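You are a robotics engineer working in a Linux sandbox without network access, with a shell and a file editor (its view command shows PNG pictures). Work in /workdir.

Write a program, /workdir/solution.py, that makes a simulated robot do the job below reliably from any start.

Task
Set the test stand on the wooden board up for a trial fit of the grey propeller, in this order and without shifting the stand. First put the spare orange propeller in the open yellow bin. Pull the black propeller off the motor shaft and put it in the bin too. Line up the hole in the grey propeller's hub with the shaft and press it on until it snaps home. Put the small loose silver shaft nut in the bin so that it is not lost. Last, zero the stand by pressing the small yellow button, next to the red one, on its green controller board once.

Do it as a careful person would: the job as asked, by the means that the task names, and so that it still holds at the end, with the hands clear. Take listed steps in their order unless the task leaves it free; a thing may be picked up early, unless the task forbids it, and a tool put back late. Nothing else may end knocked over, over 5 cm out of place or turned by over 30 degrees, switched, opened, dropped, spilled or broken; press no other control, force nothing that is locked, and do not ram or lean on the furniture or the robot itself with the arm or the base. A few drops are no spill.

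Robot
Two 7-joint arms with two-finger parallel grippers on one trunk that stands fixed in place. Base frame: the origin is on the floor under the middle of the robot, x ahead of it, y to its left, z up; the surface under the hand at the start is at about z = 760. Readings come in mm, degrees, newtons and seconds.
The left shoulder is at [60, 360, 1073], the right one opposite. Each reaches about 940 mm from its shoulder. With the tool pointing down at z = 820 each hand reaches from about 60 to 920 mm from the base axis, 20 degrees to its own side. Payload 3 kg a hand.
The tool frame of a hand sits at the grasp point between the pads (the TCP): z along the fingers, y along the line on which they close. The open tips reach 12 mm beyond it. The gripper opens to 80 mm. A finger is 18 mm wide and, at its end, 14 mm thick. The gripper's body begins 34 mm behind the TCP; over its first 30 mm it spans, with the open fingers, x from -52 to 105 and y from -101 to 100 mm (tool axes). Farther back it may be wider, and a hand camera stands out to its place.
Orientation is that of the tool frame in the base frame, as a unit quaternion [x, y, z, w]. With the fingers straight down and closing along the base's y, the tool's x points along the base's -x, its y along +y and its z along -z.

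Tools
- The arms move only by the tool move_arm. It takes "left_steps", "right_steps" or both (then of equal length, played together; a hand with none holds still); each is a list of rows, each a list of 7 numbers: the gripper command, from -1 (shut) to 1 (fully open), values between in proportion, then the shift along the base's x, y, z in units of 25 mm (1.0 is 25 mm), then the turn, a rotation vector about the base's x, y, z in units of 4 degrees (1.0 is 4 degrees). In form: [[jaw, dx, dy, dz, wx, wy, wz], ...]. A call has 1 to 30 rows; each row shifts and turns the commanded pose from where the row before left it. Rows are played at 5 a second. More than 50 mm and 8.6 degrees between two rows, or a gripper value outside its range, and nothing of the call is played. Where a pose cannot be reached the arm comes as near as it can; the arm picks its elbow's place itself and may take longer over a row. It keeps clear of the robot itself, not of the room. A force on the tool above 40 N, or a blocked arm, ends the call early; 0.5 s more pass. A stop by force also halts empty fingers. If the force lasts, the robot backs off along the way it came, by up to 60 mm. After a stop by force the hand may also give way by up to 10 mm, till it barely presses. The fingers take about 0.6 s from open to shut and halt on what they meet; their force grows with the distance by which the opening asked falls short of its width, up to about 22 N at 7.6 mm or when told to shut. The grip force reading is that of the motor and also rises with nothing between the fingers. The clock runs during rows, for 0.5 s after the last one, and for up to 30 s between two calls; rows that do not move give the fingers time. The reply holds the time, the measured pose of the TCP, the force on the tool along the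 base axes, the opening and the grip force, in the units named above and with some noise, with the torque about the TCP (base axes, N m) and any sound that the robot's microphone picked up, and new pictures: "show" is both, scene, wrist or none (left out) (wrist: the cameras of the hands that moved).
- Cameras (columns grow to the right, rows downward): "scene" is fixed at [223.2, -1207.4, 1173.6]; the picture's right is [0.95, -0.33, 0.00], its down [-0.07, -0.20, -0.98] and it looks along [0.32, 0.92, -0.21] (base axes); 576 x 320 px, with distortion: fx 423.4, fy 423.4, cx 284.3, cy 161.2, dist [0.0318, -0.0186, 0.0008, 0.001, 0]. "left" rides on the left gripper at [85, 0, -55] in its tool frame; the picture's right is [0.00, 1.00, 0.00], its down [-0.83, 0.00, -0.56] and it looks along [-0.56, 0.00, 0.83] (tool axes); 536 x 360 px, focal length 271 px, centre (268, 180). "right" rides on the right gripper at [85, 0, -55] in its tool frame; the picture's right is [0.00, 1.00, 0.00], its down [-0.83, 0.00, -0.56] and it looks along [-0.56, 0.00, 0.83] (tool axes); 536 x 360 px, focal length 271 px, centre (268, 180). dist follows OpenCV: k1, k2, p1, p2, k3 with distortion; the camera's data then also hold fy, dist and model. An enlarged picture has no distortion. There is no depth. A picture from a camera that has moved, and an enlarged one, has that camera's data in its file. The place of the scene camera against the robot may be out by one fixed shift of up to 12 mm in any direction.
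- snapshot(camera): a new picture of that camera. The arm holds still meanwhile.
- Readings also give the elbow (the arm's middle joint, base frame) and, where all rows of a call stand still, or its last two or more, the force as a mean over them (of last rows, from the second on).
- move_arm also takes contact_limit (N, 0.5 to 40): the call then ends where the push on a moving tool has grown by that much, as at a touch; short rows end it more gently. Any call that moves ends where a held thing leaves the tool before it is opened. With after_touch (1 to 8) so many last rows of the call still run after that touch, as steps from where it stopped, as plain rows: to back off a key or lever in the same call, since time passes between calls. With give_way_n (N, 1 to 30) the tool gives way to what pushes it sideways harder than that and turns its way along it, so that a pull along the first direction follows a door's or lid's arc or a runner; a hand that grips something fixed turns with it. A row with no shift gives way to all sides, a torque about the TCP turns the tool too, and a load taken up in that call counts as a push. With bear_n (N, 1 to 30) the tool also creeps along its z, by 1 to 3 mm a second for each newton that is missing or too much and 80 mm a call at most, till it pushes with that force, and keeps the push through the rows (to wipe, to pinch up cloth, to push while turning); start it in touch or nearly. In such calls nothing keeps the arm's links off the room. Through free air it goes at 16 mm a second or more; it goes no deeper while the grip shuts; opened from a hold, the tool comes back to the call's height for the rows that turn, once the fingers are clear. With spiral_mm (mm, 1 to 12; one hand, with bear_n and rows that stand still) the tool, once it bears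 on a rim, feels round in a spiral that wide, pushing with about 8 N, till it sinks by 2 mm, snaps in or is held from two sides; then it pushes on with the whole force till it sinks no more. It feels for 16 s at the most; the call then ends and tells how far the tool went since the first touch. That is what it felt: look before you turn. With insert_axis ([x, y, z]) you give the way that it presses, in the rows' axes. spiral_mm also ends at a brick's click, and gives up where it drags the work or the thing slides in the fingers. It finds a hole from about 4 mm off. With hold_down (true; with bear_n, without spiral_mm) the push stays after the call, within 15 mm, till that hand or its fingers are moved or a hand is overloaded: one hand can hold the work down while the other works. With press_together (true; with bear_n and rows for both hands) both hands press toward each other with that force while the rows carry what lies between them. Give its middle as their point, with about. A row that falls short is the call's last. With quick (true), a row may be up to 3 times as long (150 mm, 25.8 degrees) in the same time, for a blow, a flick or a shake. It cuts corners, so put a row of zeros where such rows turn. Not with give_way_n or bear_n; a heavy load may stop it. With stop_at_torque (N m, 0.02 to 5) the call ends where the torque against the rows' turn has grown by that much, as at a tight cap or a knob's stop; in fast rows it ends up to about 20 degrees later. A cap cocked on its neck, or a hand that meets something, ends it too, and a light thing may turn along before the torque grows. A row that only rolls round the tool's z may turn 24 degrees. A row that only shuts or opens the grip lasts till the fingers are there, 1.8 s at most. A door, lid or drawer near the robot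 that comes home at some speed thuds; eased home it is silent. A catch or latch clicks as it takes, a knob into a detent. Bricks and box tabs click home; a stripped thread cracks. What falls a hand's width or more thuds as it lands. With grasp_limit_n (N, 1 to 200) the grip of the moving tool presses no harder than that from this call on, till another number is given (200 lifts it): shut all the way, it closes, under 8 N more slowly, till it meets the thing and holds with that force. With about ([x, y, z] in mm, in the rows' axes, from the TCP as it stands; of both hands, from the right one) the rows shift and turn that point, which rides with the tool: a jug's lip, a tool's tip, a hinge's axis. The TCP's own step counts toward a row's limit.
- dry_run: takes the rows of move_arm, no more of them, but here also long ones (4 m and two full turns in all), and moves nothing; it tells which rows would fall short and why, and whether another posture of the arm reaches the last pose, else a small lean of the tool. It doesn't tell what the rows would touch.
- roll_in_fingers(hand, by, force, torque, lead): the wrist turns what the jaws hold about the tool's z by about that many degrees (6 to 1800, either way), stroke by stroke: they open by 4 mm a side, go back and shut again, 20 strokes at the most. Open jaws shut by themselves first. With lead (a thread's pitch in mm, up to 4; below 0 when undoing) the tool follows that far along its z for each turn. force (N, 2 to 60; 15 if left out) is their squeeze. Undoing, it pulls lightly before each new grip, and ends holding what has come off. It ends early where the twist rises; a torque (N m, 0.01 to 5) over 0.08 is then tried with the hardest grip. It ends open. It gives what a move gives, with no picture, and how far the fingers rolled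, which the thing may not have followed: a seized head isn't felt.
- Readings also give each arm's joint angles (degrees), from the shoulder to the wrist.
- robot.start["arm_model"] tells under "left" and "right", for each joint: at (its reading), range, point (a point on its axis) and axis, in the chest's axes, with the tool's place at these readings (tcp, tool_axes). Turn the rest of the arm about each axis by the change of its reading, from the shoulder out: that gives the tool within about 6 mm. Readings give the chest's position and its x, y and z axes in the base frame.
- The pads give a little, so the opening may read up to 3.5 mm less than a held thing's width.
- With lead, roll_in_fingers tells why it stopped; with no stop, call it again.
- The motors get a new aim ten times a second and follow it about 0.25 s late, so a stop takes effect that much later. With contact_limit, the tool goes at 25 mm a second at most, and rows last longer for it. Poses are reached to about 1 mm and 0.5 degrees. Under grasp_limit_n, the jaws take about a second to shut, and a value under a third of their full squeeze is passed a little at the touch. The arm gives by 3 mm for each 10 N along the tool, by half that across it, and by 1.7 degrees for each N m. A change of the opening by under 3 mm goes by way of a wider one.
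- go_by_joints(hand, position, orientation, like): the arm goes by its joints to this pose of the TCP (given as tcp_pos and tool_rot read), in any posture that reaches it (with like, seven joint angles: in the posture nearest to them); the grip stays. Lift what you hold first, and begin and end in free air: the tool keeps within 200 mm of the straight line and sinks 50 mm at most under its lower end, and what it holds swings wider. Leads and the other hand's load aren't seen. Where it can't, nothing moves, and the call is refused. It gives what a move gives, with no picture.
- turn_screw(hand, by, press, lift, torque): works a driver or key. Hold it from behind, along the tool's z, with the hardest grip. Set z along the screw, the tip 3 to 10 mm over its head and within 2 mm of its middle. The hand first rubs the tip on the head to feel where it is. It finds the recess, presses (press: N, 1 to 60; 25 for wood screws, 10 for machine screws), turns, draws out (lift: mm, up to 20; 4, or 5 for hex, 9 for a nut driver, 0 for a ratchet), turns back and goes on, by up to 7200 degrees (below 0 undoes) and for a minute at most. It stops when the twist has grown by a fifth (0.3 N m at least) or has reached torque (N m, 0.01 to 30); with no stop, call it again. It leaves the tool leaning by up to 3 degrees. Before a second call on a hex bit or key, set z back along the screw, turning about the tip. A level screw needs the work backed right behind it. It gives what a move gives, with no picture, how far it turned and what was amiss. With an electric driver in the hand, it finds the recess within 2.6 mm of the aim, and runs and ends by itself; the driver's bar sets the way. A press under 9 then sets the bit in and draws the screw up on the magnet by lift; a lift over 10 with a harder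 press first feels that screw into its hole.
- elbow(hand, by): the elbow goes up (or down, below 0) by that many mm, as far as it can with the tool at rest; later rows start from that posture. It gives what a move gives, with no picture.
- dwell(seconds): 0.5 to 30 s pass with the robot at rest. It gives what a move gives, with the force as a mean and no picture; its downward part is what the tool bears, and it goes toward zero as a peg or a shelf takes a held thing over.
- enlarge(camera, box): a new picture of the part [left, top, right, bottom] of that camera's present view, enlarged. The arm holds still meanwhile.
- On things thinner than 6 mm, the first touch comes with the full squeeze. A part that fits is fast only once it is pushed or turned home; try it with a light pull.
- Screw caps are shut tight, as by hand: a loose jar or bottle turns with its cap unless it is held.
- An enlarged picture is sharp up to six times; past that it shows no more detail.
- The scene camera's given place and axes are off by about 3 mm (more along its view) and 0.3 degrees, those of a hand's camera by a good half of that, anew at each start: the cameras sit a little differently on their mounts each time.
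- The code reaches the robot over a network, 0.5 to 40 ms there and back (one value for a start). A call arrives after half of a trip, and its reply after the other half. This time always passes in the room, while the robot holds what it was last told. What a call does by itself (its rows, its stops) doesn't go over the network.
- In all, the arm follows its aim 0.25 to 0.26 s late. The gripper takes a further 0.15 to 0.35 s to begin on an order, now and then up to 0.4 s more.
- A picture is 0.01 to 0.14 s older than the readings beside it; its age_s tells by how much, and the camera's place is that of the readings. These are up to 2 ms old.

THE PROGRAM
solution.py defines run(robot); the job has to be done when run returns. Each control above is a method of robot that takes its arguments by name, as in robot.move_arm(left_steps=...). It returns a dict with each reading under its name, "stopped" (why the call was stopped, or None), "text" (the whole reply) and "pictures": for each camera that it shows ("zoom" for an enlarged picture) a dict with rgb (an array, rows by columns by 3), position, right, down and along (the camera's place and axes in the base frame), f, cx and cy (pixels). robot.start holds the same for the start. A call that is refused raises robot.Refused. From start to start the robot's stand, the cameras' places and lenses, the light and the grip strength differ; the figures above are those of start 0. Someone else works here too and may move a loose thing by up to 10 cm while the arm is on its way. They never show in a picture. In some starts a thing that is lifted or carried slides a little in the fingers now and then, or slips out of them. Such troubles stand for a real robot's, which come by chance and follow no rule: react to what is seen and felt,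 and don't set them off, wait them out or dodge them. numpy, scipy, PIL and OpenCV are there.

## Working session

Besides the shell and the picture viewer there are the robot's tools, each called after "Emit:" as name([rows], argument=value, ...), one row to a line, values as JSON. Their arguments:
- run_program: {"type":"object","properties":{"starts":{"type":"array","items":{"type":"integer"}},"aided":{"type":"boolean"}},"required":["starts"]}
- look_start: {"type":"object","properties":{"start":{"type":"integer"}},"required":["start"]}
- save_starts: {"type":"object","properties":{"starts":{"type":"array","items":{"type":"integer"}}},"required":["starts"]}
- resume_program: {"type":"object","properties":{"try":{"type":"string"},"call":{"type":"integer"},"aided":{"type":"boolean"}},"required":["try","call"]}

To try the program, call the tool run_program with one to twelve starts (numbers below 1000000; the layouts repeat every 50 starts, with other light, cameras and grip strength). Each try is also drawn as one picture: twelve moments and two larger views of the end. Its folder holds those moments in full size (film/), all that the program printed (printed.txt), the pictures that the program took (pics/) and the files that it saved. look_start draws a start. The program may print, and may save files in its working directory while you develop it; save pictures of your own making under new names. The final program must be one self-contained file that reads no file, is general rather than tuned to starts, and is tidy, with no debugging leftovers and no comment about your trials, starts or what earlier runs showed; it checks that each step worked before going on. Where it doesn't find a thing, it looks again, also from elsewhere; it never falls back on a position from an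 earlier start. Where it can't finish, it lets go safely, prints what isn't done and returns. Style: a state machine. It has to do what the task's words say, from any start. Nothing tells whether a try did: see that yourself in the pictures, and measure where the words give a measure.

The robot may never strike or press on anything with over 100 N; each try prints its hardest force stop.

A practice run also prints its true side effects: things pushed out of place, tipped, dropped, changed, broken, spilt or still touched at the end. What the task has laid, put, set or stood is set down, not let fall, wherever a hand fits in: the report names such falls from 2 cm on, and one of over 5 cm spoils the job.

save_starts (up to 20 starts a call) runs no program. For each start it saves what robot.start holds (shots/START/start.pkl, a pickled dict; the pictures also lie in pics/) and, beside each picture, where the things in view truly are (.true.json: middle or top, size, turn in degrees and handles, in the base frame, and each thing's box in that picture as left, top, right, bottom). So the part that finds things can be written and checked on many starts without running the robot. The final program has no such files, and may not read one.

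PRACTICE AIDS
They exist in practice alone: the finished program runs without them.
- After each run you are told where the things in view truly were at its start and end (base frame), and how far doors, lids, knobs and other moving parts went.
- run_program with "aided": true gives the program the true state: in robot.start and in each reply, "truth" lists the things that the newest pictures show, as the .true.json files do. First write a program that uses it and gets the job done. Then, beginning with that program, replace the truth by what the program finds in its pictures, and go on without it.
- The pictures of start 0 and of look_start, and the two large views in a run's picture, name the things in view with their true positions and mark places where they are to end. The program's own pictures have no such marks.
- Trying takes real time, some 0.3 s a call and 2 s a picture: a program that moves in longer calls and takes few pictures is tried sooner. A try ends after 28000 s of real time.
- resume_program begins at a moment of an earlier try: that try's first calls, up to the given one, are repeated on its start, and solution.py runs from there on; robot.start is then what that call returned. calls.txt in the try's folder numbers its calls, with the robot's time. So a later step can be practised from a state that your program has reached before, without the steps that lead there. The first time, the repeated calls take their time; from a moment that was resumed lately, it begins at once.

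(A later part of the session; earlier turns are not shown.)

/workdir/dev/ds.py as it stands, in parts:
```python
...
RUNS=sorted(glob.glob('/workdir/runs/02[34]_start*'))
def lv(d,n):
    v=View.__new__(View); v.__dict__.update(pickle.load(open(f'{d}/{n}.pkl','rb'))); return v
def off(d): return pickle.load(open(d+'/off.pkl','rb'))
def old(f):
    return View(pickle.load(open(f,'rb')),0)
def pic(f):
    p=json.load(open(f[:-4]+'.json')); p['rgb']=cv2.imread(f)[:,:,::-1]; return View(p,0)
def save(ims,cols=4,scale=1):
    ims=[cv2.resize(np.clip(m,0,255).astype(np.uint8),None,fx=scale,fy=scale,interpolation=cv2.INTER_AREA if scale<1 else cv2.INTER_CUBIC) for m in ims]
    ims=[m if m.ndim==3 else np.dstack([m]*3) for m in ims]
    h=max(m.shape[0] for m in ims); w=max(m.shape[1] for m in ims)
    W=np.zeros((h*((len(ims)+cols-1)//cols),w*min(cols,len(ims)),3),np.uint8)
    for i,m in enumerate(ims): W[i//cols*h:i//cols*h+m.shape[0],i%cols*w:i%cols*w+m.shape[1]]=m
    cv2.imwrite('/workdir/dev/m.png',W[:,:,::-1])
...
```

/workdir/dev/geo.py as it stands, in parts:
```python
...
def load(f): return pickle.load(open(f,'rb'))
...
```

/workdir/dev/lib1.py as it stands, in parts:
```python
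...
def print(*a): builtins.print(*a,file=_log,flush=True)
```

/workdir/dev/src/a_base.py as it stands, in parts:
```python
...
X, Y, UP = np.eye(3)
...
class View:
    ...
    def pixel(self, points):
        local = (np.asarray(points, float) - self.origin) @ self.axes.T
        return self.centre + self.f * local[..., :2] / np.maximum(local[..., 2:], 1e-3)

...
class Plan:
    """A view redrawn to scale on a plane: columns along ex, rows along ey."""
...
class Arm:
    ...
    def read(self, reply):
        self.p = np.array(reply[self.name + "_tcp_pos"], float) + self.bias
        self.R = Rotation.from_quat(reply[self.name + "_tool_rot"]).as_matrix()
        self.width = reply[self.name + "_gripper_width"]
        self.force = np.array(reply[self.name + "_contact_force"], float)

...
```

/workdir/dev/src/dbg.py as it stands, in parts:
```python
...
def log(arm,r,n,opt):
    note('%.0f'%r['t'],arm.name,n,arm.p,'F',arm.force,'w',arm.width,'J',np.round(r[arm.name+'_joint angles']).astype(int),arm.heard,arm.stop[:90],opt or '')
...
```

View /workdir/dev/m.png

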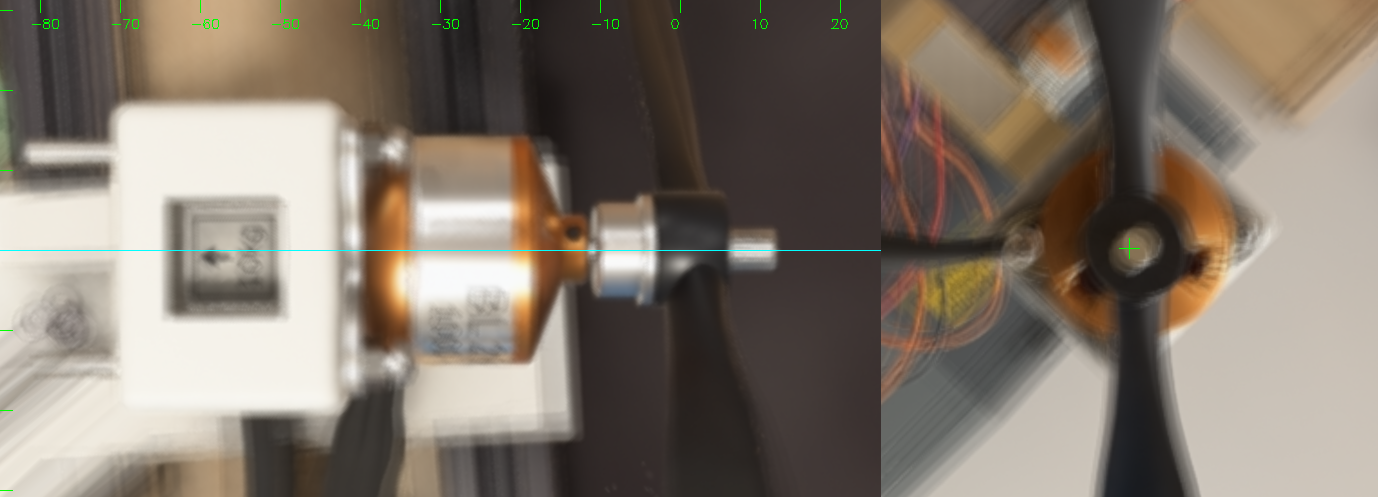

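```bash
cd /workdir; ls; ls dev dev/src; cat dev/src/a_base.py
```

```text
dev
pics
runs
shots
solution.py
start0
dev:
binopt.py
camerr.py
camerr2.py
ds.py
e1.py
e10.py
e11.py
e12.py
e13.py
e14.py
e15.py
e16.py
e17.py
e2.py
e3.py
e4.py
e5.py
e6.py
e7.py
e8.py
e9.py
geo.py
ik.py
lib0.py
lib1.py
m.png
m1.png
m2.png
mont.py
o1.txt
o2.txt
src
t1.py
t2.py
t3.py
t4.py
t5.py
tab.py

dev/src:
a_base.py
dbg.py
"""Sets the motor test stand up for a trial fit of the grey propeller.

Lengths are in mm, angles in degrees, positions in the robot's base frame.
"""
import math
from dataclasses import dataclass

import cv2
import numpy as np
from scipy.spatial.transform import Rotation

X, Y, UP = np.eye(3)
DOWNWARD = np.diag([-1.0, 1.0, -1.0])
TABLE = 760.0

# The robot's own measures (tool frame).
CAMERA_PLACE = np.array([85.0, 0.0, -55.0])
CAMERA_TILT = 34.2
CAMERA_AXES = Rotation.from_euler("zy", [90, -CAMERA_TILT], degrees=True).as_matrix()  # right, down, along
PAD_THICKNESS = 7.3
PAD_CORNER = np.array([0.0, 33.5, 81.5])  # between the pads' rear corners, in camera axes
SHOULDER = np.array([60.0, 360.0, 1073.0])


class Trouble(Exception):
    """A step did not work out; the state machine decides what follows."""


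# ---------------------------------------------------------------- geometry

def unit(v):
    return np.asarray(v, float) / np.linalg.norm(v)


def length(v):
    return float(np.linalg.norm(v))


def cos(angle):
    return math.cos(math.radians(angle))


def sin(angle):
    return math.sin(math.radians(angle))


def heading(angle):
    return np.array([cos(angle), sin(angle), 0.0])


def bearing(v):
    return math.degrees(math.atan2(v[1], v[0]))


def wrap(angle):
    return (angle + 180) % 360 - 180


def at_height(point, z):
    return np.array([point[0], point[1], z], float)


def turn(axis, angle):
    return Rotation.from_rotvec(unit(axis) * math.radians(angle)).as_matrix()


def frame(z, x):
    z = unit(z)
    x = unit(x - z * (x @ z))
    return np.column_stack([x, np.cross(z, x), z])


def lean(side, normal, angle):
    """Tool frame that points against normal, tipped by angle toward side, where its camera is."""
    return frame(side * sin(angle) - normal * cos(angle), side)


def meet(rays):
    """The point nearest to all rays, and its greatest distance from one of them."""
    across = [np.eye(3) - np.outer(d, d) for _, d in rays]
    point = np.linalg.lstsq(sum(across), sum(m @ o for m, (o, _) in zip(across, rays)), rcond=None)[0]
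    return point, max(length(m @ (point - o)) for m, (o, _) in zip(across, rays))


# ---------------------------------------------------------------- pictures

class View:
    """A hand camera's picture with the camera's place, corrected for its mount."""

    def __init__(self, picture, shift):
        self.rgb = np.ascontiguousarray(picture["rgb"])
        self.origin = np.asarray(picture["position"], float) + shift
        self.axes = np.array([picture["right"], picture["down"], picture["along"]], float)
        self.f = picture["f"]
        self.centre = np.array([picture["cx"], picture["cy"]]) - 0.5
        self.clear = np.ones(self.rgb.shape[:2], np.uint8)

    def pixel(self, points):
        local = (np.asarray(points, float) - self.origin) @ self.axes.T
        return self.centre + self.f * local[..., :2] / np.maximum(local[..., 2:], 1e-3)

    def ray(self, pixel):
        return self.origin, unit(np.append((np.asarray(pixel) - self.centre) / self.f, 1) @ self.axes)

    def ray_to(self, point):
        return self.origin, unit(point - self.origin)

    def onto(self, pixel, point, normal=UP):
        """Where a pixel's ray meets the plane through point."""
        origin, way = self.ray(pixel)
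        return origin + way * ((point - origin) @ normal) / (way @ normal)

    def hide(self, points):
        outline = cv2.convexHull(np.clip(self.pixel(points), -2e4, 2e4).astype(np.int32))
        cv2.fillConvexPoly(self.clear, outline, 0)


class Plan:
    """A view redrawn to scale on a plane: columns along ex, rows along ey."""

    def __init__(self, view, middle, reach, step, ex=X, ey=Y):
        self.middle, self.step, self.ex, self.ey = np.asarray(middle, float), step, ex, ey
        self.half = int(round(reach / step))
        ticks = np.arange(-self.half, self.half + 1) * step
        self.x, self.y = np.meshgrid(ticks, ticks)
        grid = view.pixel(self.middle + self.x[..., None] * ex + self.y[..., None] * ey).astype(np.float32)
        source = view.rgb.astype(np.float32)
        crowding = step * view.f / length(self.middle - view.origin)
        if crowding > 1.3:
            source = cv2.GaussianBlur(source, (0, 0), crowding / 2.5)
        self.rgb = cv2.remap(source, grid, None, cv2.INTER_LINEAR, borderMode=cv2.BORDER_REPLICATE)
        self.seen = cv2.remap(view.clear, grid, None, cv2.INTER_NEAREST) > 0

    def point(self, column, row):
        return self.middle + self.step * ((column - self.half) * self.ex + (row - self.half) * self.ey)


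def pad_corner(rgb, side):
    """Pixel where a wide-open finger's dark pad forms a corner with the light finger, and its contrast."""
    grey = np.log(rgb.astype(np.float32).mean(axis=2) + 8)[:, ::-side]
    crop = cv2.resize(grey[242:346, 88:156], None, fx=4, fy=4, interpolation=cv2.INTER_CUBIC)
    v, u = (np.mgrid[0:240, 0:96] + 0.5) / 4 - np.array([33, 4])[:, None, None]
    inward = u - np.where(v < 0, -0.47 * v, 0.53 * v)
    edge = (-inward * np.exp(-inward ** 2 / 4) * (np.abs(v) > 1.5)).astype(np.float32)
    _, contrast, _, (x, y) = cv2.minMaxLoc(cv2.matchTemplate(crop, edge, cv2.TM_CCORR) / np.abs(edge).sum())
    column = 92 + x / 4
    return np.array([column if side < 0 else rgb.shape[1] - column, 275 + y / 4]), contrast


def mount_error(picture, opening):
    """How far a hand camera sits from its stated place, in its own axes, judged by the open fingers."""
    (left, left_contrast), (right, right_contrast) = (pad_corner(picture["rgb"], side) for side in (-1, 1))
    if min(left_contrast, right_contrast) < 0.12 or abs(left[1] - right[1]) > 5:
        return None
    depth = (opening + 2 * PAD_THICKNESS) * picture["f"] / (right[0] - left[0])
    seen = np.append(((left + right) / 2 - [picture["cx"], picture["cy"]]) / picture["f"], 1) * depth
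    return PAD_CORNER - seen if length(PAD_CORNER - seen) < 8 else None


# ---------------------------------------------------------------- arms

class Arm:
    """One arm: straight moves, reach checks and its camera."""

    def __init__(self, robot, name):
        self.robot, self.name = robot, name
        self.side = 1 if name == "left" else -1
        self.shoulder = SHOULDER * [1, self.side, 1]
        self.jaw = 1.0
        self.heard = self.stop = ""
        self.bias = self.mount = np.zeros(3)
        self.read(robot.start)
        picture = robot.start["pictures"][name]
        self.bias = np.asarray(picture["position"]) - self.R @ CAMERA_PLACE - self.p
        self.read(robot.start)
        self.aim = (self.p, self.R)
        self.take(robot.start, name)

    def read(self, reply):
        self.p = np.array(reply[self.name + "_tcp_pos"], float) + self.bias
        self.R = Rotation.from_quat(reply[self.name + "_tool_rot"]).as_matrix()
        self.width = reply[self.name + "_gripper_width"]
        self.force = np.array(reply[self.name + "_contact_force"], float)

    def outward(self, point):
        return unit(at_height(point - self.shoulder, 0))

    def attitude(self, p, R):
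        """An orientation as tilt and yaw, the yaw counted within the wrist's range."""
        axis = np.cross(-UP, R[:, 2])
        tilt = axis / max(length(axis), 1e-9) * math.acos(np.clip(-R[2, 2], -1, 1))
        yaw = bearing((Rotation.from_rotvec(tilt).as_matrix().T @ R @ DOWNWARD)[:, 0])
        middle = bearing(p - self.shoulder) - 45 * self.side
        return np.append(np.degrees(tilt), middle + wrap(yaw - middle))

    def rows(self, start, end, step):
        first, last = self.attitude(*start), self.attitude(*end)
        count = max(1, math.ceil(max(length(end[0] - start[0]) / step, length(last - first) / 6.4)))
        rows, before = [], start[1]
        for angles in np.linspace(first, last, count + 1)[1:]:
            R = Rotation.from_rotvec(angles[:3], degrees=True).as_matrix() @ turn(UP, angles[3]) @ DOWNWARD
            twist = Rotation.from_matrix(R @ before.T).as_rotvec(degrees=True)
            rows.append(self.row((end[0] - start[0]) / count, twist))
            before = R
        return rows

    def row(self, shift=(0, 0, 0), twist=(0, 0, 0)):
        return [float(v) for v in (self.jaw, *np.divide(shift, 25), *np.divide(twist, 4))]

    def play(self, rows, **options):
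        """Plays rows; tells whether all of them ran as asked."""
        self.heard = ""
        for first in range(0, len(rows), 30):
            reply = self.robot.move_arm(**{self.name + "_steps": rows[first:first + 30]}, **options)
            self.read(reply)
            self.aim = (self.p, self.R)
            self.heard += "".join(line for line in reply["text"].splitlines() if line.startswith("heard"))
            self.stop = reply["stopped"] or ("out of reach" if "out of reach" in reply["text"] else "")
            log(self, reply, len(rows), options)  #DBG
            if self.stop:
                return False
        return True

    def go(self, p, R=None, step=40, **options):
        goal = (np.asarray(p, float), self.aim[1] if R is None else R)
        arrived = self.play(self.rows(self.aim, goal, step) + [self.row()], **options)
        if arrived:
            self.aim = goal
        return arrived

    def settle(self, p, R=None, step=40, within=0.9, **options):
        """Moves, then takes out what the arm missed."""
        R = self.aim[1] if R is None else R
        for _ in range(4):
            if not self.go(p, R, step, **options):
                return False
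            if length(self.p - p) < within:
                break
            self.aim = (self.p, self.R)
        return True

    def jaws(self, opening, **options):
        aim = self.aim
        self.jaw = opening / 40 - 1
        if self.play([self.row()] * 4, **options) and not options:
            self.aim = aim

    def reaches(self, *poses):
        rows, start = [], self.aim
        for pose in poses:
            rows += self.rows(start, pose, 40)
            start = pose
        return "fall short" not in self.robot.dry_run(**{self.name + "_steps": merged(rows)})["text"]

    def station(self, target, distance, R):
        """Where the TCP has to be for the camera to look at target from that far."""
        return target - R @ (distance * CAMERA_AXES[:, 2] + CAMERA_PLACE)

    def take(self, reply, key):
        picture = reply["pictures"][key]
        self.p = np.asarray(picture["position"], float) - self.R @ CAMERA_PLACE
        if key == self.name and self.width > 79 and not self.mount.any():
            error = mount_error(picture, self.width)
            if error is not None:
                self.mount = CAMERA_AXES @ error
        view = View(picture, self.R @ self.mount)
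        for side in (-1, 1):
            gap = self.width / 2 - 1.5
            for near, far, outer in ((13, -9, 15), (-9, -45, 30)):
                corners = [[x, side * (gap + y), z] for x in (-10, 10) for y, z in
                           ((0, near), (15, near), (0, far), (outer, far))]
                view.hide(self.p + np.array(corners) @ self.R.T)
        return view

    def look(self, target=None, zoom=1):
        if zoom == 1:
            return self.take(self.robot.snapshot(camera=self.name), self.name)
        whole = self.robot.start["pictures"][self.name]
        size = np.array(whole["rgb"].shape[1::-1])
        local = CAMERA_AXES.T @ (self.R.T @ (target - self.p) - CAMERA_PLACE - self.mount)
        middle = [whole["cx"], whole["cy"]] + whole["f"] * local[:2] / local[2]
        corner = np.clip(middle - size / zoom / 2, 0, size - size / zoom)
        box = [int(v) for v in (*corner, *(corner + size / zoom))]
        return self.take(self.robot.enlarge(camera=self.name, box=box), "zoom")


def merged(rows):
    """The same way in at most 30 longer rows."""
    fused = []
    for group in np.array_split(np.array(rows), min(30, len(rows))):
        twist = Rotation.identity()
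        for row in group:
            twist = Rotation.from_rotvec(row[4:] * 4, degrees=True) * twist
        fused.append([float(v) for v in (group[0, 0], *group[:, 1:4].sum(axis=0), *twist.as_rotvec(degrees=True) / 4)])
    return fused
```

```bash
cd /workdir; cat dev/src/dbg.py; echo ------; cat dev/ds.py; echo ------; cat dev/e17.py
```

```text
import pickle, builtins
np.set_printoptions(precision=1,suppress=True,linewidth=220)
_log=open('log.txt','w')
def note(*a): builtins.print(*a,file=_log,flush=True)
def log(arm,r,n,opt):
    note('%.0f'%r['t'],arm.name,n,arm.p,'F',arm.force,'w',arm.width,'J',np.round(r[arm.name+'_joint angles']).astype(int),arm.heard,arm.stop[:90],opt or '')
def truth(r,name):
    for t in r.get('truth',[]):
        if t['name']==name: return t
def keep(name,view):
    pickle.dump(view.__dict__,open(name+'.pkl','wb')); cv2.imwrite(name+'.png',view.rgb[:,:,::-1]); return view
------
import glob,pickle,json,sys
src=''.join(open('/workdir/dev/src/'+f).read() for f in ('a_base.py','b_see.py') if glob.glob('/workdir/dev/src/'+f))
exec(src)
np.set_printoptions(precision=2,suppress=True,linewidth=200)
RUNS=sorted(glob.glob('/workdir/runs/02[34]_start*'))
def lv(d,n):
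    v=View.__new__(View); v.__dict__.update(pickle.load(open(f'{d}/{n}.pkl','rb'))); return v
def off(d): return pickle.load(open(d+'/off.pkl','rb'))
def old(f):
    return View(pickle.load(open(f,'rb')),0)
def pic(f):
    p=json.load(open(f[:-4]+'.json')); p['rgb']=cv2.imread(f)[:,:,::-1]; return View(p,0)
def save(ims,cols=4,scale=1):
    ims=[cv2.resize(np.clip(m,0,255).astype(np.uint8),None,fx=scale,fy=scale,interpolation=cv2.INTER_AREA if scale<1 else cv2.INTER_CUBIC) for m in ims]
    ims=[m if m.ndim==3 else np.dstack([m]*3) for m in ims]
    h=max(m.shape[0] for m in ims); w=max(m.shape[1] for m in ims)
    W=np.zeros((h*((len(ims)+cols-1)//cols),w*min(cols,len(ims)),3),np.uint8)
    for i,m in enumerate(ims): W[i//cols*h:i//cols*h+m.shape[0],i%cols*w:i%cols*w+m.shape[1]]=m
    cv2.imwrite('/workdir/dev/m.png',W[:,:,::-1])
C0=np.array([811.3,-97.3,874.]); A0=heading(136); B0=heading(46)*cos(44)+UP*sin(44)
------
def run(robot):
    L,Rr=Arm(robot,'left'),Arm(robot,'right')
    off=np.array(truth(robot.start,'parts bin')['centre'])-[550,180,822]; off[2]=0
    pickle.dump(off,open('off.pkl','wb'))
    k=int(abs(L.p[0]*10))%12
    note('>> mount',L.mount,Rr.mount,'k',k)
    rng=np.random.default_rng(int(L.p[0]*10))
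    RD=lean(-X,UP,CAMERA_TILT)
    order=(L,Rr) if L.p[1]<180 else (Rr,L)
    for A in order: A.go(A.station(np.array([500,190*A.side,760.]),440,RD),RD)
    for A in order: keep('sv_'+A.name,A.look())
    C=off+[811.3,-97.3,874.]; a=heading(136); b=heading(46)*cos(44)+UP*sin(44)
    for A in order: A.go([560,170*A.side,1106],DOWNWARD); keep('so_'+A.name,A.look()); keep('soz_'+A.name,A.look(C,2))
    L.go([480,380,1080]); 
    def top(A,P,h,e,name,zoom=1):
        R=lean(e,UP,CAMERA_TILT); ok=A.reaches((A.station(P,h,R),R)); A.go(A.station(P,h,R),R); note('>> top',name,ok,A.stop); keep(name,A.look(P,zoom))
    Rr.jaw=-.2; L.jaw=-.2
    top(Rr,off+[550,-270,765],220,-Y,'orange')
    top(Rr,off+[643,-170,765],160,-X,'nut',2)
    Rr.go([Rr.p[0],Rr.p[1],1050])
    M=C-27*a+np.r_[rng.normal(0,4,2),0]
    top(Rr,M,220,heading(bearing(Rr.outward(M))-25),'motor',3); keep('motor1',Rr.look())
    Bt=off+[910,-233,786]; f=heading(20); R=frame(f*sin(24)-UP*cos(24),heading(-48)); tip=R@[-9,-13*np.sign(R[:,1]@f),12]
    Rr.jaws(0); Rr.go(Bt-tip+[-50,-40,200],R); Rr.go(Bt-tip+[-25,-10,110]); keep('bt1',Rr.look(Bt,2)); Rr.go(Bt-tip+[0,0,28]); keep('bt2',Rr.look(Bt,4))
    Rr.go(Bt-tip+[-50,-40,200]); Rr.go([480,-380,1080],DOWNWARD)
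    top(L,off+[550,180,760],400,-X,'bin')
    top(L,off+[580,-50,765],220,-X,'grey')
    RS=lean(-b,a,35); G=np.array([-6.25,0,9.3]); P=C+1.5*a-RS@G
    L.go(P+60*a+[0,0,150],RS); L.go(P+90*a+30*b); keep('f1',L.look()); keep('f1z',L.look(C,3))
    L.go(P+40*a); keep('f2',L.look()); keep('f2z',L.look(C,3))
    deep=[0,2.5,5][k%3]
    L.settle(P-deep*a,step=8); L.jaws(0); note('>> deep',deep,'w',L.width,L.force); L.go(P+30*a,step=3); note('>> pull',L.heard,L.stop,L.width)
    r=robot.snapshot(camera='left'); t=truth(r,'black propeller'); note('>> in hand',t and L.R.T@(t['centre']-L.p),'bell',np.array(truth(r,'motor bell')['centre'])-off)
    L.go(P+70*a+40*b+30*RS[:,1]); keep('h1z',L.look(C,3)); keep('h1h',L.look(L.p+L.R@G,4))
    ang,lat=[(0,3.),(4,0),(8,0),(4,2.)][k//3]
    Q=turn(UP,ang); a2=Q@a; R2=Q@RS; P2=C+1.5*a2-R2@G-deep*a2+lat*unit(RS[:,1]+b)
    L.go(P2+40*a2,R2); L.settle(P2+17*a2,step=8)
    L.play([L.row()]*5,bear_n=4,spiral_mm=3,insert_axis=[float(x) for x in -a2]); note('>> insert',ang,lat,L.heard,L.stop[:150],'depth',(L.p-P2)@a)
    L.jaws(32); L.go(L.p+40*a,step=10); r=robot.snapshot(camera='left'); note('>>',np.array(truth(r,'black propeller')['centre'])-off,'bell',np.array(truth(r,'motor bell')['centre'])-off)
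```

View /workdir/start0/pics/000_scene.png

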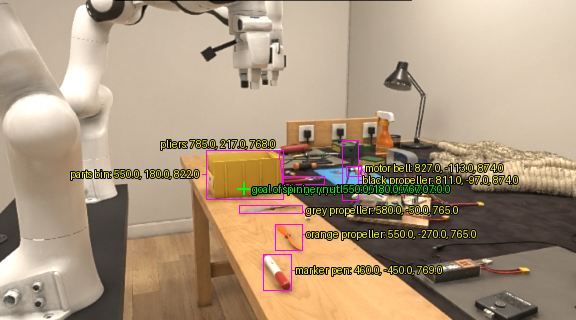

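```bash
cd /workdir/dev; cat > v1.py <<'E'
exec(open('/workdir/dev/ds.py').read())
ims=[]
for d in RUNS[:4]:
    for n in ('sv_left','sv_right','so_left','so_right'):
        ims.append(lv(d,n).rgb)
save(ims,4,0.75)
E
python v1.py; cat e10.py | head -120
```

```text
G=np.array([-6.25,0,9.3])
def park(A):
    A.go([A.aim[0][0],A.aim[0][1],max(A.aim[0][2],1000)],hold=0)
    A.go([480,A.side*380,1080],DOWN,hold=0)
def inhand(A,name,tag,cam=None):
    r=A.shot(name.split()[0]+'_'+tag); t=truth(r,name)
    if t is None:
        r=A.robot.snapshot(camera='scene'); t=truth(r,name)
    print('>>',name,tag,None if t is None else (A.R.T@(np.array(t['centre'])-A.p),t['centre'],t['yaw'],t['tilt'],t['foot_top_z']),'w',A.width,A.grip)
    return t
def pick(A,hub,e,name):
    R=lean(e,UP,35); P=hub-R@G
    A.go(P+[0,0,220],R,width=32)
    t=inhand(A,name,'above')
    if t and np.linalg.norm(np.array(t['centre'])-hub)>3:
        print('>> MOVED',name,hub,t); hub=np.r_[t['centre'][:2],hub[2]]; f=heading(t['yaw']); e=f*np.sign(f@e); R=lean(e,UP,35); P=hub-R@G
    A.settle(P+[0,0,10],R)
    t=inhand(A,name,'near')
    if t and np.linalg.norm(np.array(t['centre'])-hub)>3:
        print('>> MOVED LATE',name,hub,t); A.go(P+[0,0,40]); hub=np.r_[t['centre'][:2],hub[2]]; f=heading(t['yaw']); e=f*np.sign(f@e); R=lean(e,UP,35); P=hub-R@G;  A.go(P+[0,0,40],R); A.settle(P+[0,0,10],R)
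    A.go(P-[0,0,8],step=2,contact_limit=3,hold=0)
    A.settle(np.r_[P[:2],A.p[2]+1])
    A.go(width=0,hold=4)
    A.go(P+[0,0,90],step=20); inhand(A,name,'held')
def hand_over(A,B,H,L,name):
    sg=A.side; Q=rot(UP,sg*48)
    e=Q@np.array([-1.,0,0]); n=Q@unit([0,sg,1]); d=Q@unit([0,sg,-1])
    th=math.degrees(math.asin(86/(L-16)))+2
    Rg=lean(e,n,35); Rt=lean(e,-d,-th)
    A.go([A.p[0],A.p[1],H[2]+60]); A.go(H-Rg@G+[0,0,60],Rg); A.settle(H-Rg@G)
    K=H+e*(L/2-16); Pt=K-Rt@[0,0,5.]
    B.go(Pt-70*d+[0,0,100],Rt,width=36); B.go(Pt-50*d)
    inhand(A,name,'g0')
    B.settle(Pt,step=10)
    B.go(width=0,hold=4)
    A.go(width=32,hold=3); A.go(A.p+50*n,step=15)
    r=A.shot(name.split()[0]+'_g1'); t=truth(r,name); print('>>',name,'g1',t and B.R.T@(np.array(t['centre'])-B.p),B.width,B.grip)
    park(A)
def place(B,bin_,L,name,yaw,off):
    u=heading(yaw); R=lean(-u,UP,0)
    reach=math.sqrt((L-16)**2-86**2)
    P=bin_-u*(reach/2-6)+off; P[2]=760+125-34+4
    B.go([B.p[0],B.p[1],1010]); B.go([P[0],P[1],1010],R)
    inhand(B,name,'p0')
    B.settle(P+[0,0,25],step=20)
    B.go(P,step=3,contact_limit=4)
    inhand(B,name,'p1')
    B.go(width=14,hold=4); B.go(P+[0,0,120])
    inhand(B,name,'p2')
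    park(B)
def run(robot):
    Lf,Rt=Arm(robot,'left'),Arm(robot,'right')
    off=np.array(truth(robot.start,'parts bin')['centre'])-[550,180,822]; off[2]=0
    bin_=off+[550,180,760]; H=off+[560,-120,860]
    park(Lf)
    pick(Rt,off+[550,-270,765],np.array([0,-1.,0]),'orange propeller')
    hand_over(Rt,Lf,H,178,'orange propeller')
    place(Lf,bin_,178,'orange propeller',180+20,np.zeros(3))
    C=off+[811.3,-97.3,874.]; a=heading(136); b=heading(46)*cs(44)[0]+UP*cs(44)[1]
    RS=lean(-b,a,35); P=C+1.5*a-RS@G
    Lf.go(P+50*a+[0,0,150],RS,width=32); Lf.go(P+40*a); Lf.shot('black_near',C,3)
    Lf.settle(P,step=8); Lf.go(width=0,hold=4); Lf.go(P+30*a,step=3); inhand(Lf,'black propeller','held')
    Lf.go(P+60*a+[0,0,60])
    hand_over(Lf,Rt,H,215,'black propeller')
    place(Rt,bin_,215,'black propeller',24,np.zeros(3))
    pick(Lf,off+[580,-50,764.5],np.array([-1.,0,0]),'grey propeller')
    Lf.go(P+60*a+[0,0,80],RS); Lf.go(P+40*a); inhand(Lf,'grey propeller','s0'); Lf.settle(P+17*a,step=8); Lf.shot('grey_s1',C+20*a,4)
    if Lf.width>8:
        r=robot.move_arm(left_steps=[[-1,0,0,0,0,0,0]]*5,bear_n=4,spiral_mm=2,insert_axis=[float(x) for x in -a]); Lf.read(r); Lf.aim=(Lf.p,Lf.R)
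        print('>>',extra(r),(Lf.p-P)@a)
    Lf.go(width=32,hold=3); Lf.go(Lf.p+40*a,step=10); r=Lf.shot('grey_s2',C,3); print('>>',truth(r,'grey propeller'))
    Lf.go(Lf.p+20*a+[0,0,120])
    N=off+[643,-170,765]; A=Lf
    A.go(N+[0,0,200],DOWN,width=30); t=inhand(A,'spinner nut','above')
    if t and np.linalg.norm(np.array(t['centre'])-N)>3: print('>> MOVED nut',t); N=np.array(t['centre'])
    N=N+[-3,0,0]
    A.settle(N+[0,0,18]); inhand(A,'spinner nut','near'); A.go(N,step=2,contact_limit=3,hold=0); A.settle(np.r_[N[:2],A.p[2]+1]); A.go(width=0,hold=4)
    A.go(N+[0,0,200]); inhand(A,'spinner nut','held'); R=lean(np.array([0,1.,0]),UP,35); Pn=bin_+[0,52,36]
    A.go(Pn-R[:,2]*150+[0,0,40],R); A.settle(Pn-R[:,2]*130); A.go(Pn-R[:,2]*30,step=15,contact_limit=5); A.go(Pn,step=4,contact_limit=3); inhand(A,'spinner nut','p1')
    A.go(width=22,hold=3); A.go(Pn-R[:,2]*130,step=15); inhand(A,'spinner nut','p2')
    A.go(A.p+[0,0,80]); park(A); A=Rt
    Bt=off+[910,-233,786]; f=heading(40); l=heading(130); R=lean(-f,UP,-32)
    Pb=Bt-2.5*f-4*l-R@[9,0,12]
    A.go([600,-260,1020],DOWN,width=0); A.go(Pb+[-30,-30,160],R); A.shot('b0',Bt,4); A.settle(Pb+[0,0,6],step=20)
    rows=[[-1,0,0,-1/25,0,0,0]]*12+[[-1,0,0,5/25,0,0,0]]*2
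    r=robot.move_arm(right_steps=rows,contact_limit=3,after_touch=2); A.read(r); A.aim=(A.p,A.R); print('>> press',A.p-Pb,extra(r))
    A.go(Pb+[-30,-30,160]); A.shot('b2',Bt,4); park(A)
```

View /workdir/dev/m.png

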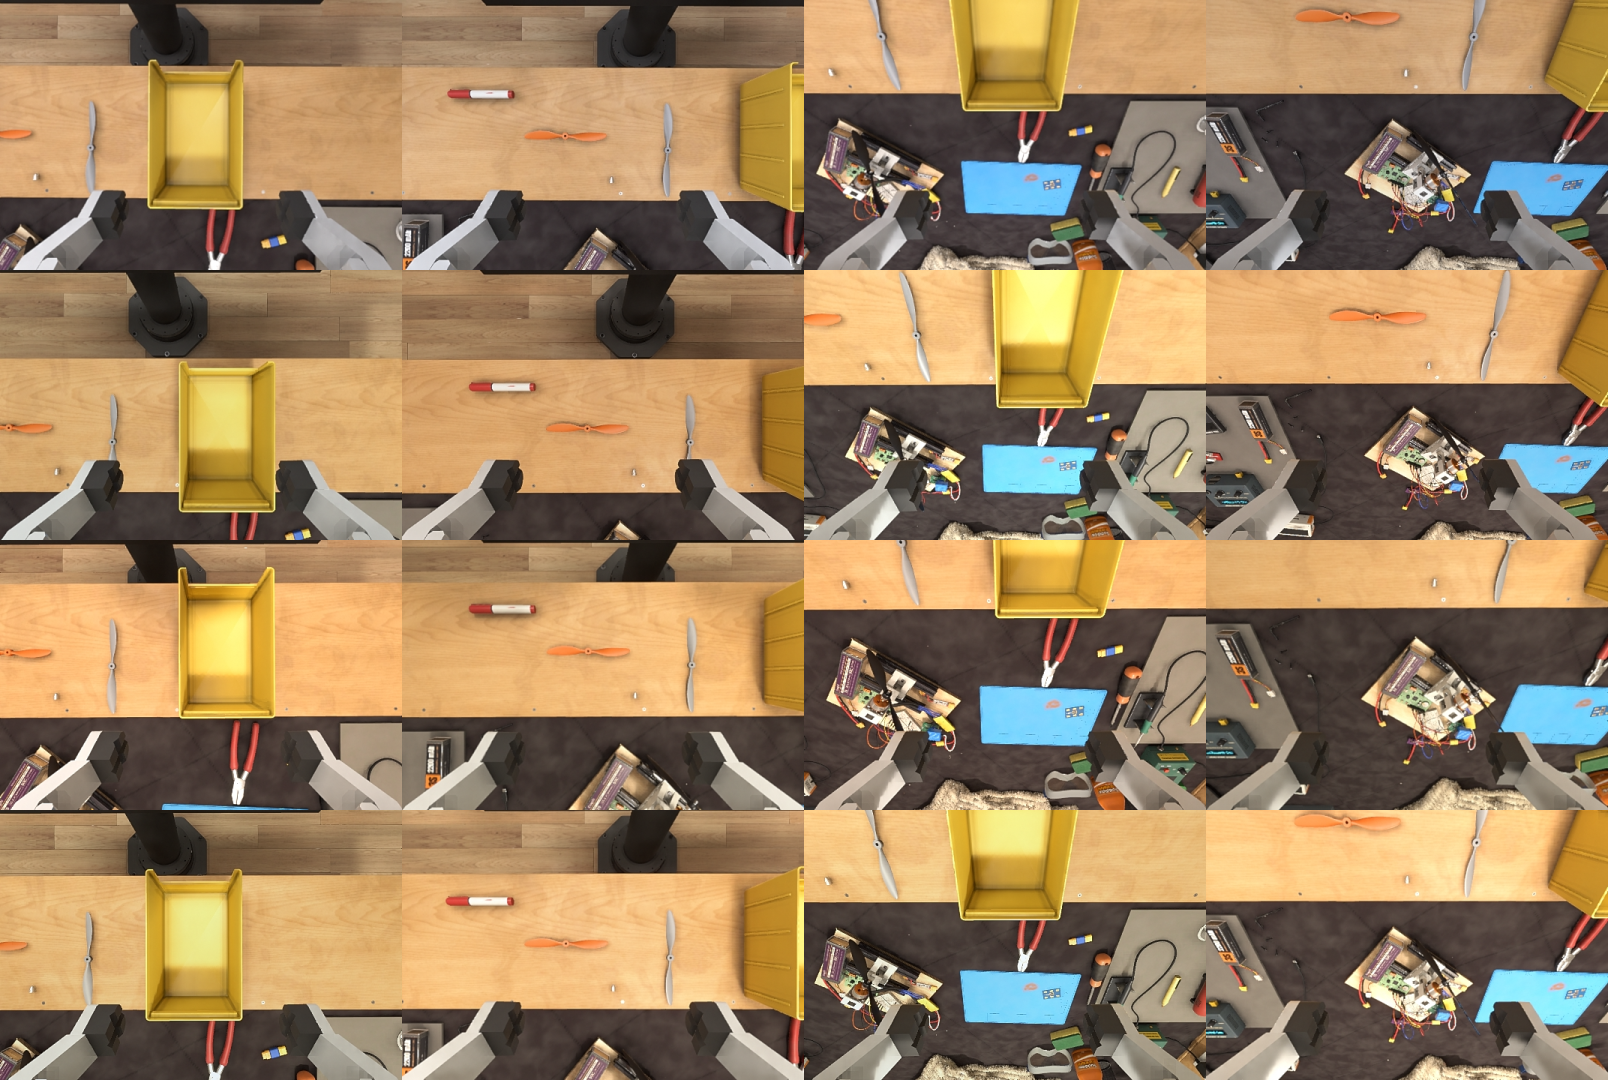

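```bash
cd /workdir/dev; cat > v2.py <<'E'
exec(open('/workdir/dev/ds.py').read())
import os
def sh(rgb):
    l=np.log(rgb+8); return np.dstack([l.mean(2),l[...,0]-l[...,1],l[...,1]-l[...,2]])
from collections import defaultdict
S=defaultdict(list)
for s in range(50):
    for f in glob.glob(f'/workdir/shots/{s}/pics/*_left.png')+glob.glob(f'/workdir/shots/{s}/pics/*_right.png'):
        v=pic(f); T=json.load(open(f[:-4]+'.true.json'))
        T=T if isinstance(T,list) else T.get('things',T)
        for t in T:
            if t['name'] in('orange propeller','grey propeller'):
                c=np.array(t['centre']); e=Y if 'orange' in t['name'] else X
                p=Plan(v,c,80,1,e,np.cross(UP,e)); F=sh(p.rgb)
                px=v.pixel(np.array([c+70*e,c-70*e]))
                if (px<5).any() or (px[:,0]>530).any() or (px[:,1]>240).any(): continue
                m=(abs(abs(p.x)-42)<20)
                S[t['name']].append(np.r_[np.median(F[m&(abs(p.y)<3)],0),np.median(F[m&(abs(abs(p.y)-20)<3)],0)])
for k,a in S.items():
    a=np.array(a); a=np.c_[a,a[:,:3]-a[:,3:]]; print(k,len(a)); print(np.percentile(a,[0,10,50,90,100],axis=0))
E
python v2.py; ls ../runs/014_start2 | head -50
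```

```text
orange propeller 41
[[ 4.74  0.37  0.46  5.03  0.08  0.26 -0.32  0.22  0.14]
 [ 4.85  0.46  0.55  5.1   0.18  0.28 -0.3   0.27  0.23]
 [ 4.97  0.56  0.65  5.22  0.23  0.33 -0.26  0.32  0.32]
 [ 5.06  0.61  0.72  5.32  0.25  0.38 -0.22  0.38  0.39]
 [ 5.12  0.63  0.77  5.41  0.3   0.41 -0.2   0.4   0.4 ]]
grey propeller 27
[[ 4.93 -0.03 -0.04  4.94  0.14  0.26 -0.12 -0.22 -0.36]
 [ 5.03  0.   -0.02  5.04  0.2   0.3  -0.08 -0.21 -0.35]
 [ 5.16  0.03  0.03  5.21  0.23  0.35 -0.02 -0.2  -0.33]
 [ 5.28  0.08  0.09  5.28  0.26  0.42  0.02 -0.14 -0.28]
 [ 5.35  0.19  0.24  5.39  0.28  0.44  0.04 -0.07 -0.15]]
b0.pkl
b0.png
b2.pkl
b2.png
black_g0.pkl
black_g0.png
black_g1.pkl
black_g1.png
black_held.pkl
black_held.png
black_near.pkl
black_near.png
black_p0.pkl
black_p0.png
black_p1.pkl
black_p1.png
black_p2.pkl
black_p2.png
calls.txt
film
film.png
grey_above.pkl
grey_above.png
grey_held.pkl
grey_held.png
grey_near.pkl
grey_near.png
grey_s0.pkl
grey_s0.png
grey_s1.pkl
grey_s1.png
grey_s2.pkl
grey_s2.png
orange_above.pkl
orange_above.png
orange_g0.pkl
orange_g0.png
orange_g1.pkl
orange_g1.png
orange_held.pkl
orange_held.png
orange_near.pkl
orange_near.png
orange_p0.pkl
orange_p0.png
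orange_p1.pkl
orange_p1.png
orange_p2.pkl
orange_p2.png
pics
```

```bash
cd /workdir/dev; cat > v3.py <<'E'
exec(open('/workdir/dev/ds.py').read())
ims=[]
for d in RUNS[:3]:
    o=off(d)
    for n,c,e in (('orange',[550,-270,765],Y),('grey',[580,-50,765],X)):
        p=Plan(lv(d,n),o+c,115,0.3,e,np.cross(-UP,e)); m=p.rgb[p.half-60:p.half+60].copy(); m[60,::6]=0; m[::6,p.half]=0; ims.append(m)
save(ims,2,1); 
import shutil; shutil.copy('m.png','m1.png')
ims=[]
for s,n in ((2,'grey_above'),(2,'grey_near'),(2,'grey_held'),(2,'black_p2'),(0,'grey_near'),(0,'grey_held'),(0,'grey_s1'),(0,'black_p2')):
    try: ims.append(old(f'/workdir/runs/014_start{s}/{n}.pkl').rgb)
    except Exception as x: print(s,n,x)
save(ims,4,0.72)
a=cv2.imread('m1.png'); b=cv2.imread('m.png'); w=max(a.shape[1],b.shape[1]); cv2.imwrite('m.png',np.vstack([np.pad(m,((0,0),(0,w-m.shape[1]),(0,0))) for m in (a,b)]))
E
python v3.py
```

```text
0 grey_near [Errno 2] No such file or directory: '/workdir/runs/014_start0/grey_near.pkl'
0 grey_held [Errno 2] No such file or directory: '/workdir/runs/014_start0/grey_held.pkl'
0 grey_s1 [Errno 2] No such file or directory: '/workdir/runs/014_start0/grey_s1.pkl'
0 black_p2 [Errno 2] No such file or directory: '/workdir/runs/014_start0/black_p2.pkl'
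```

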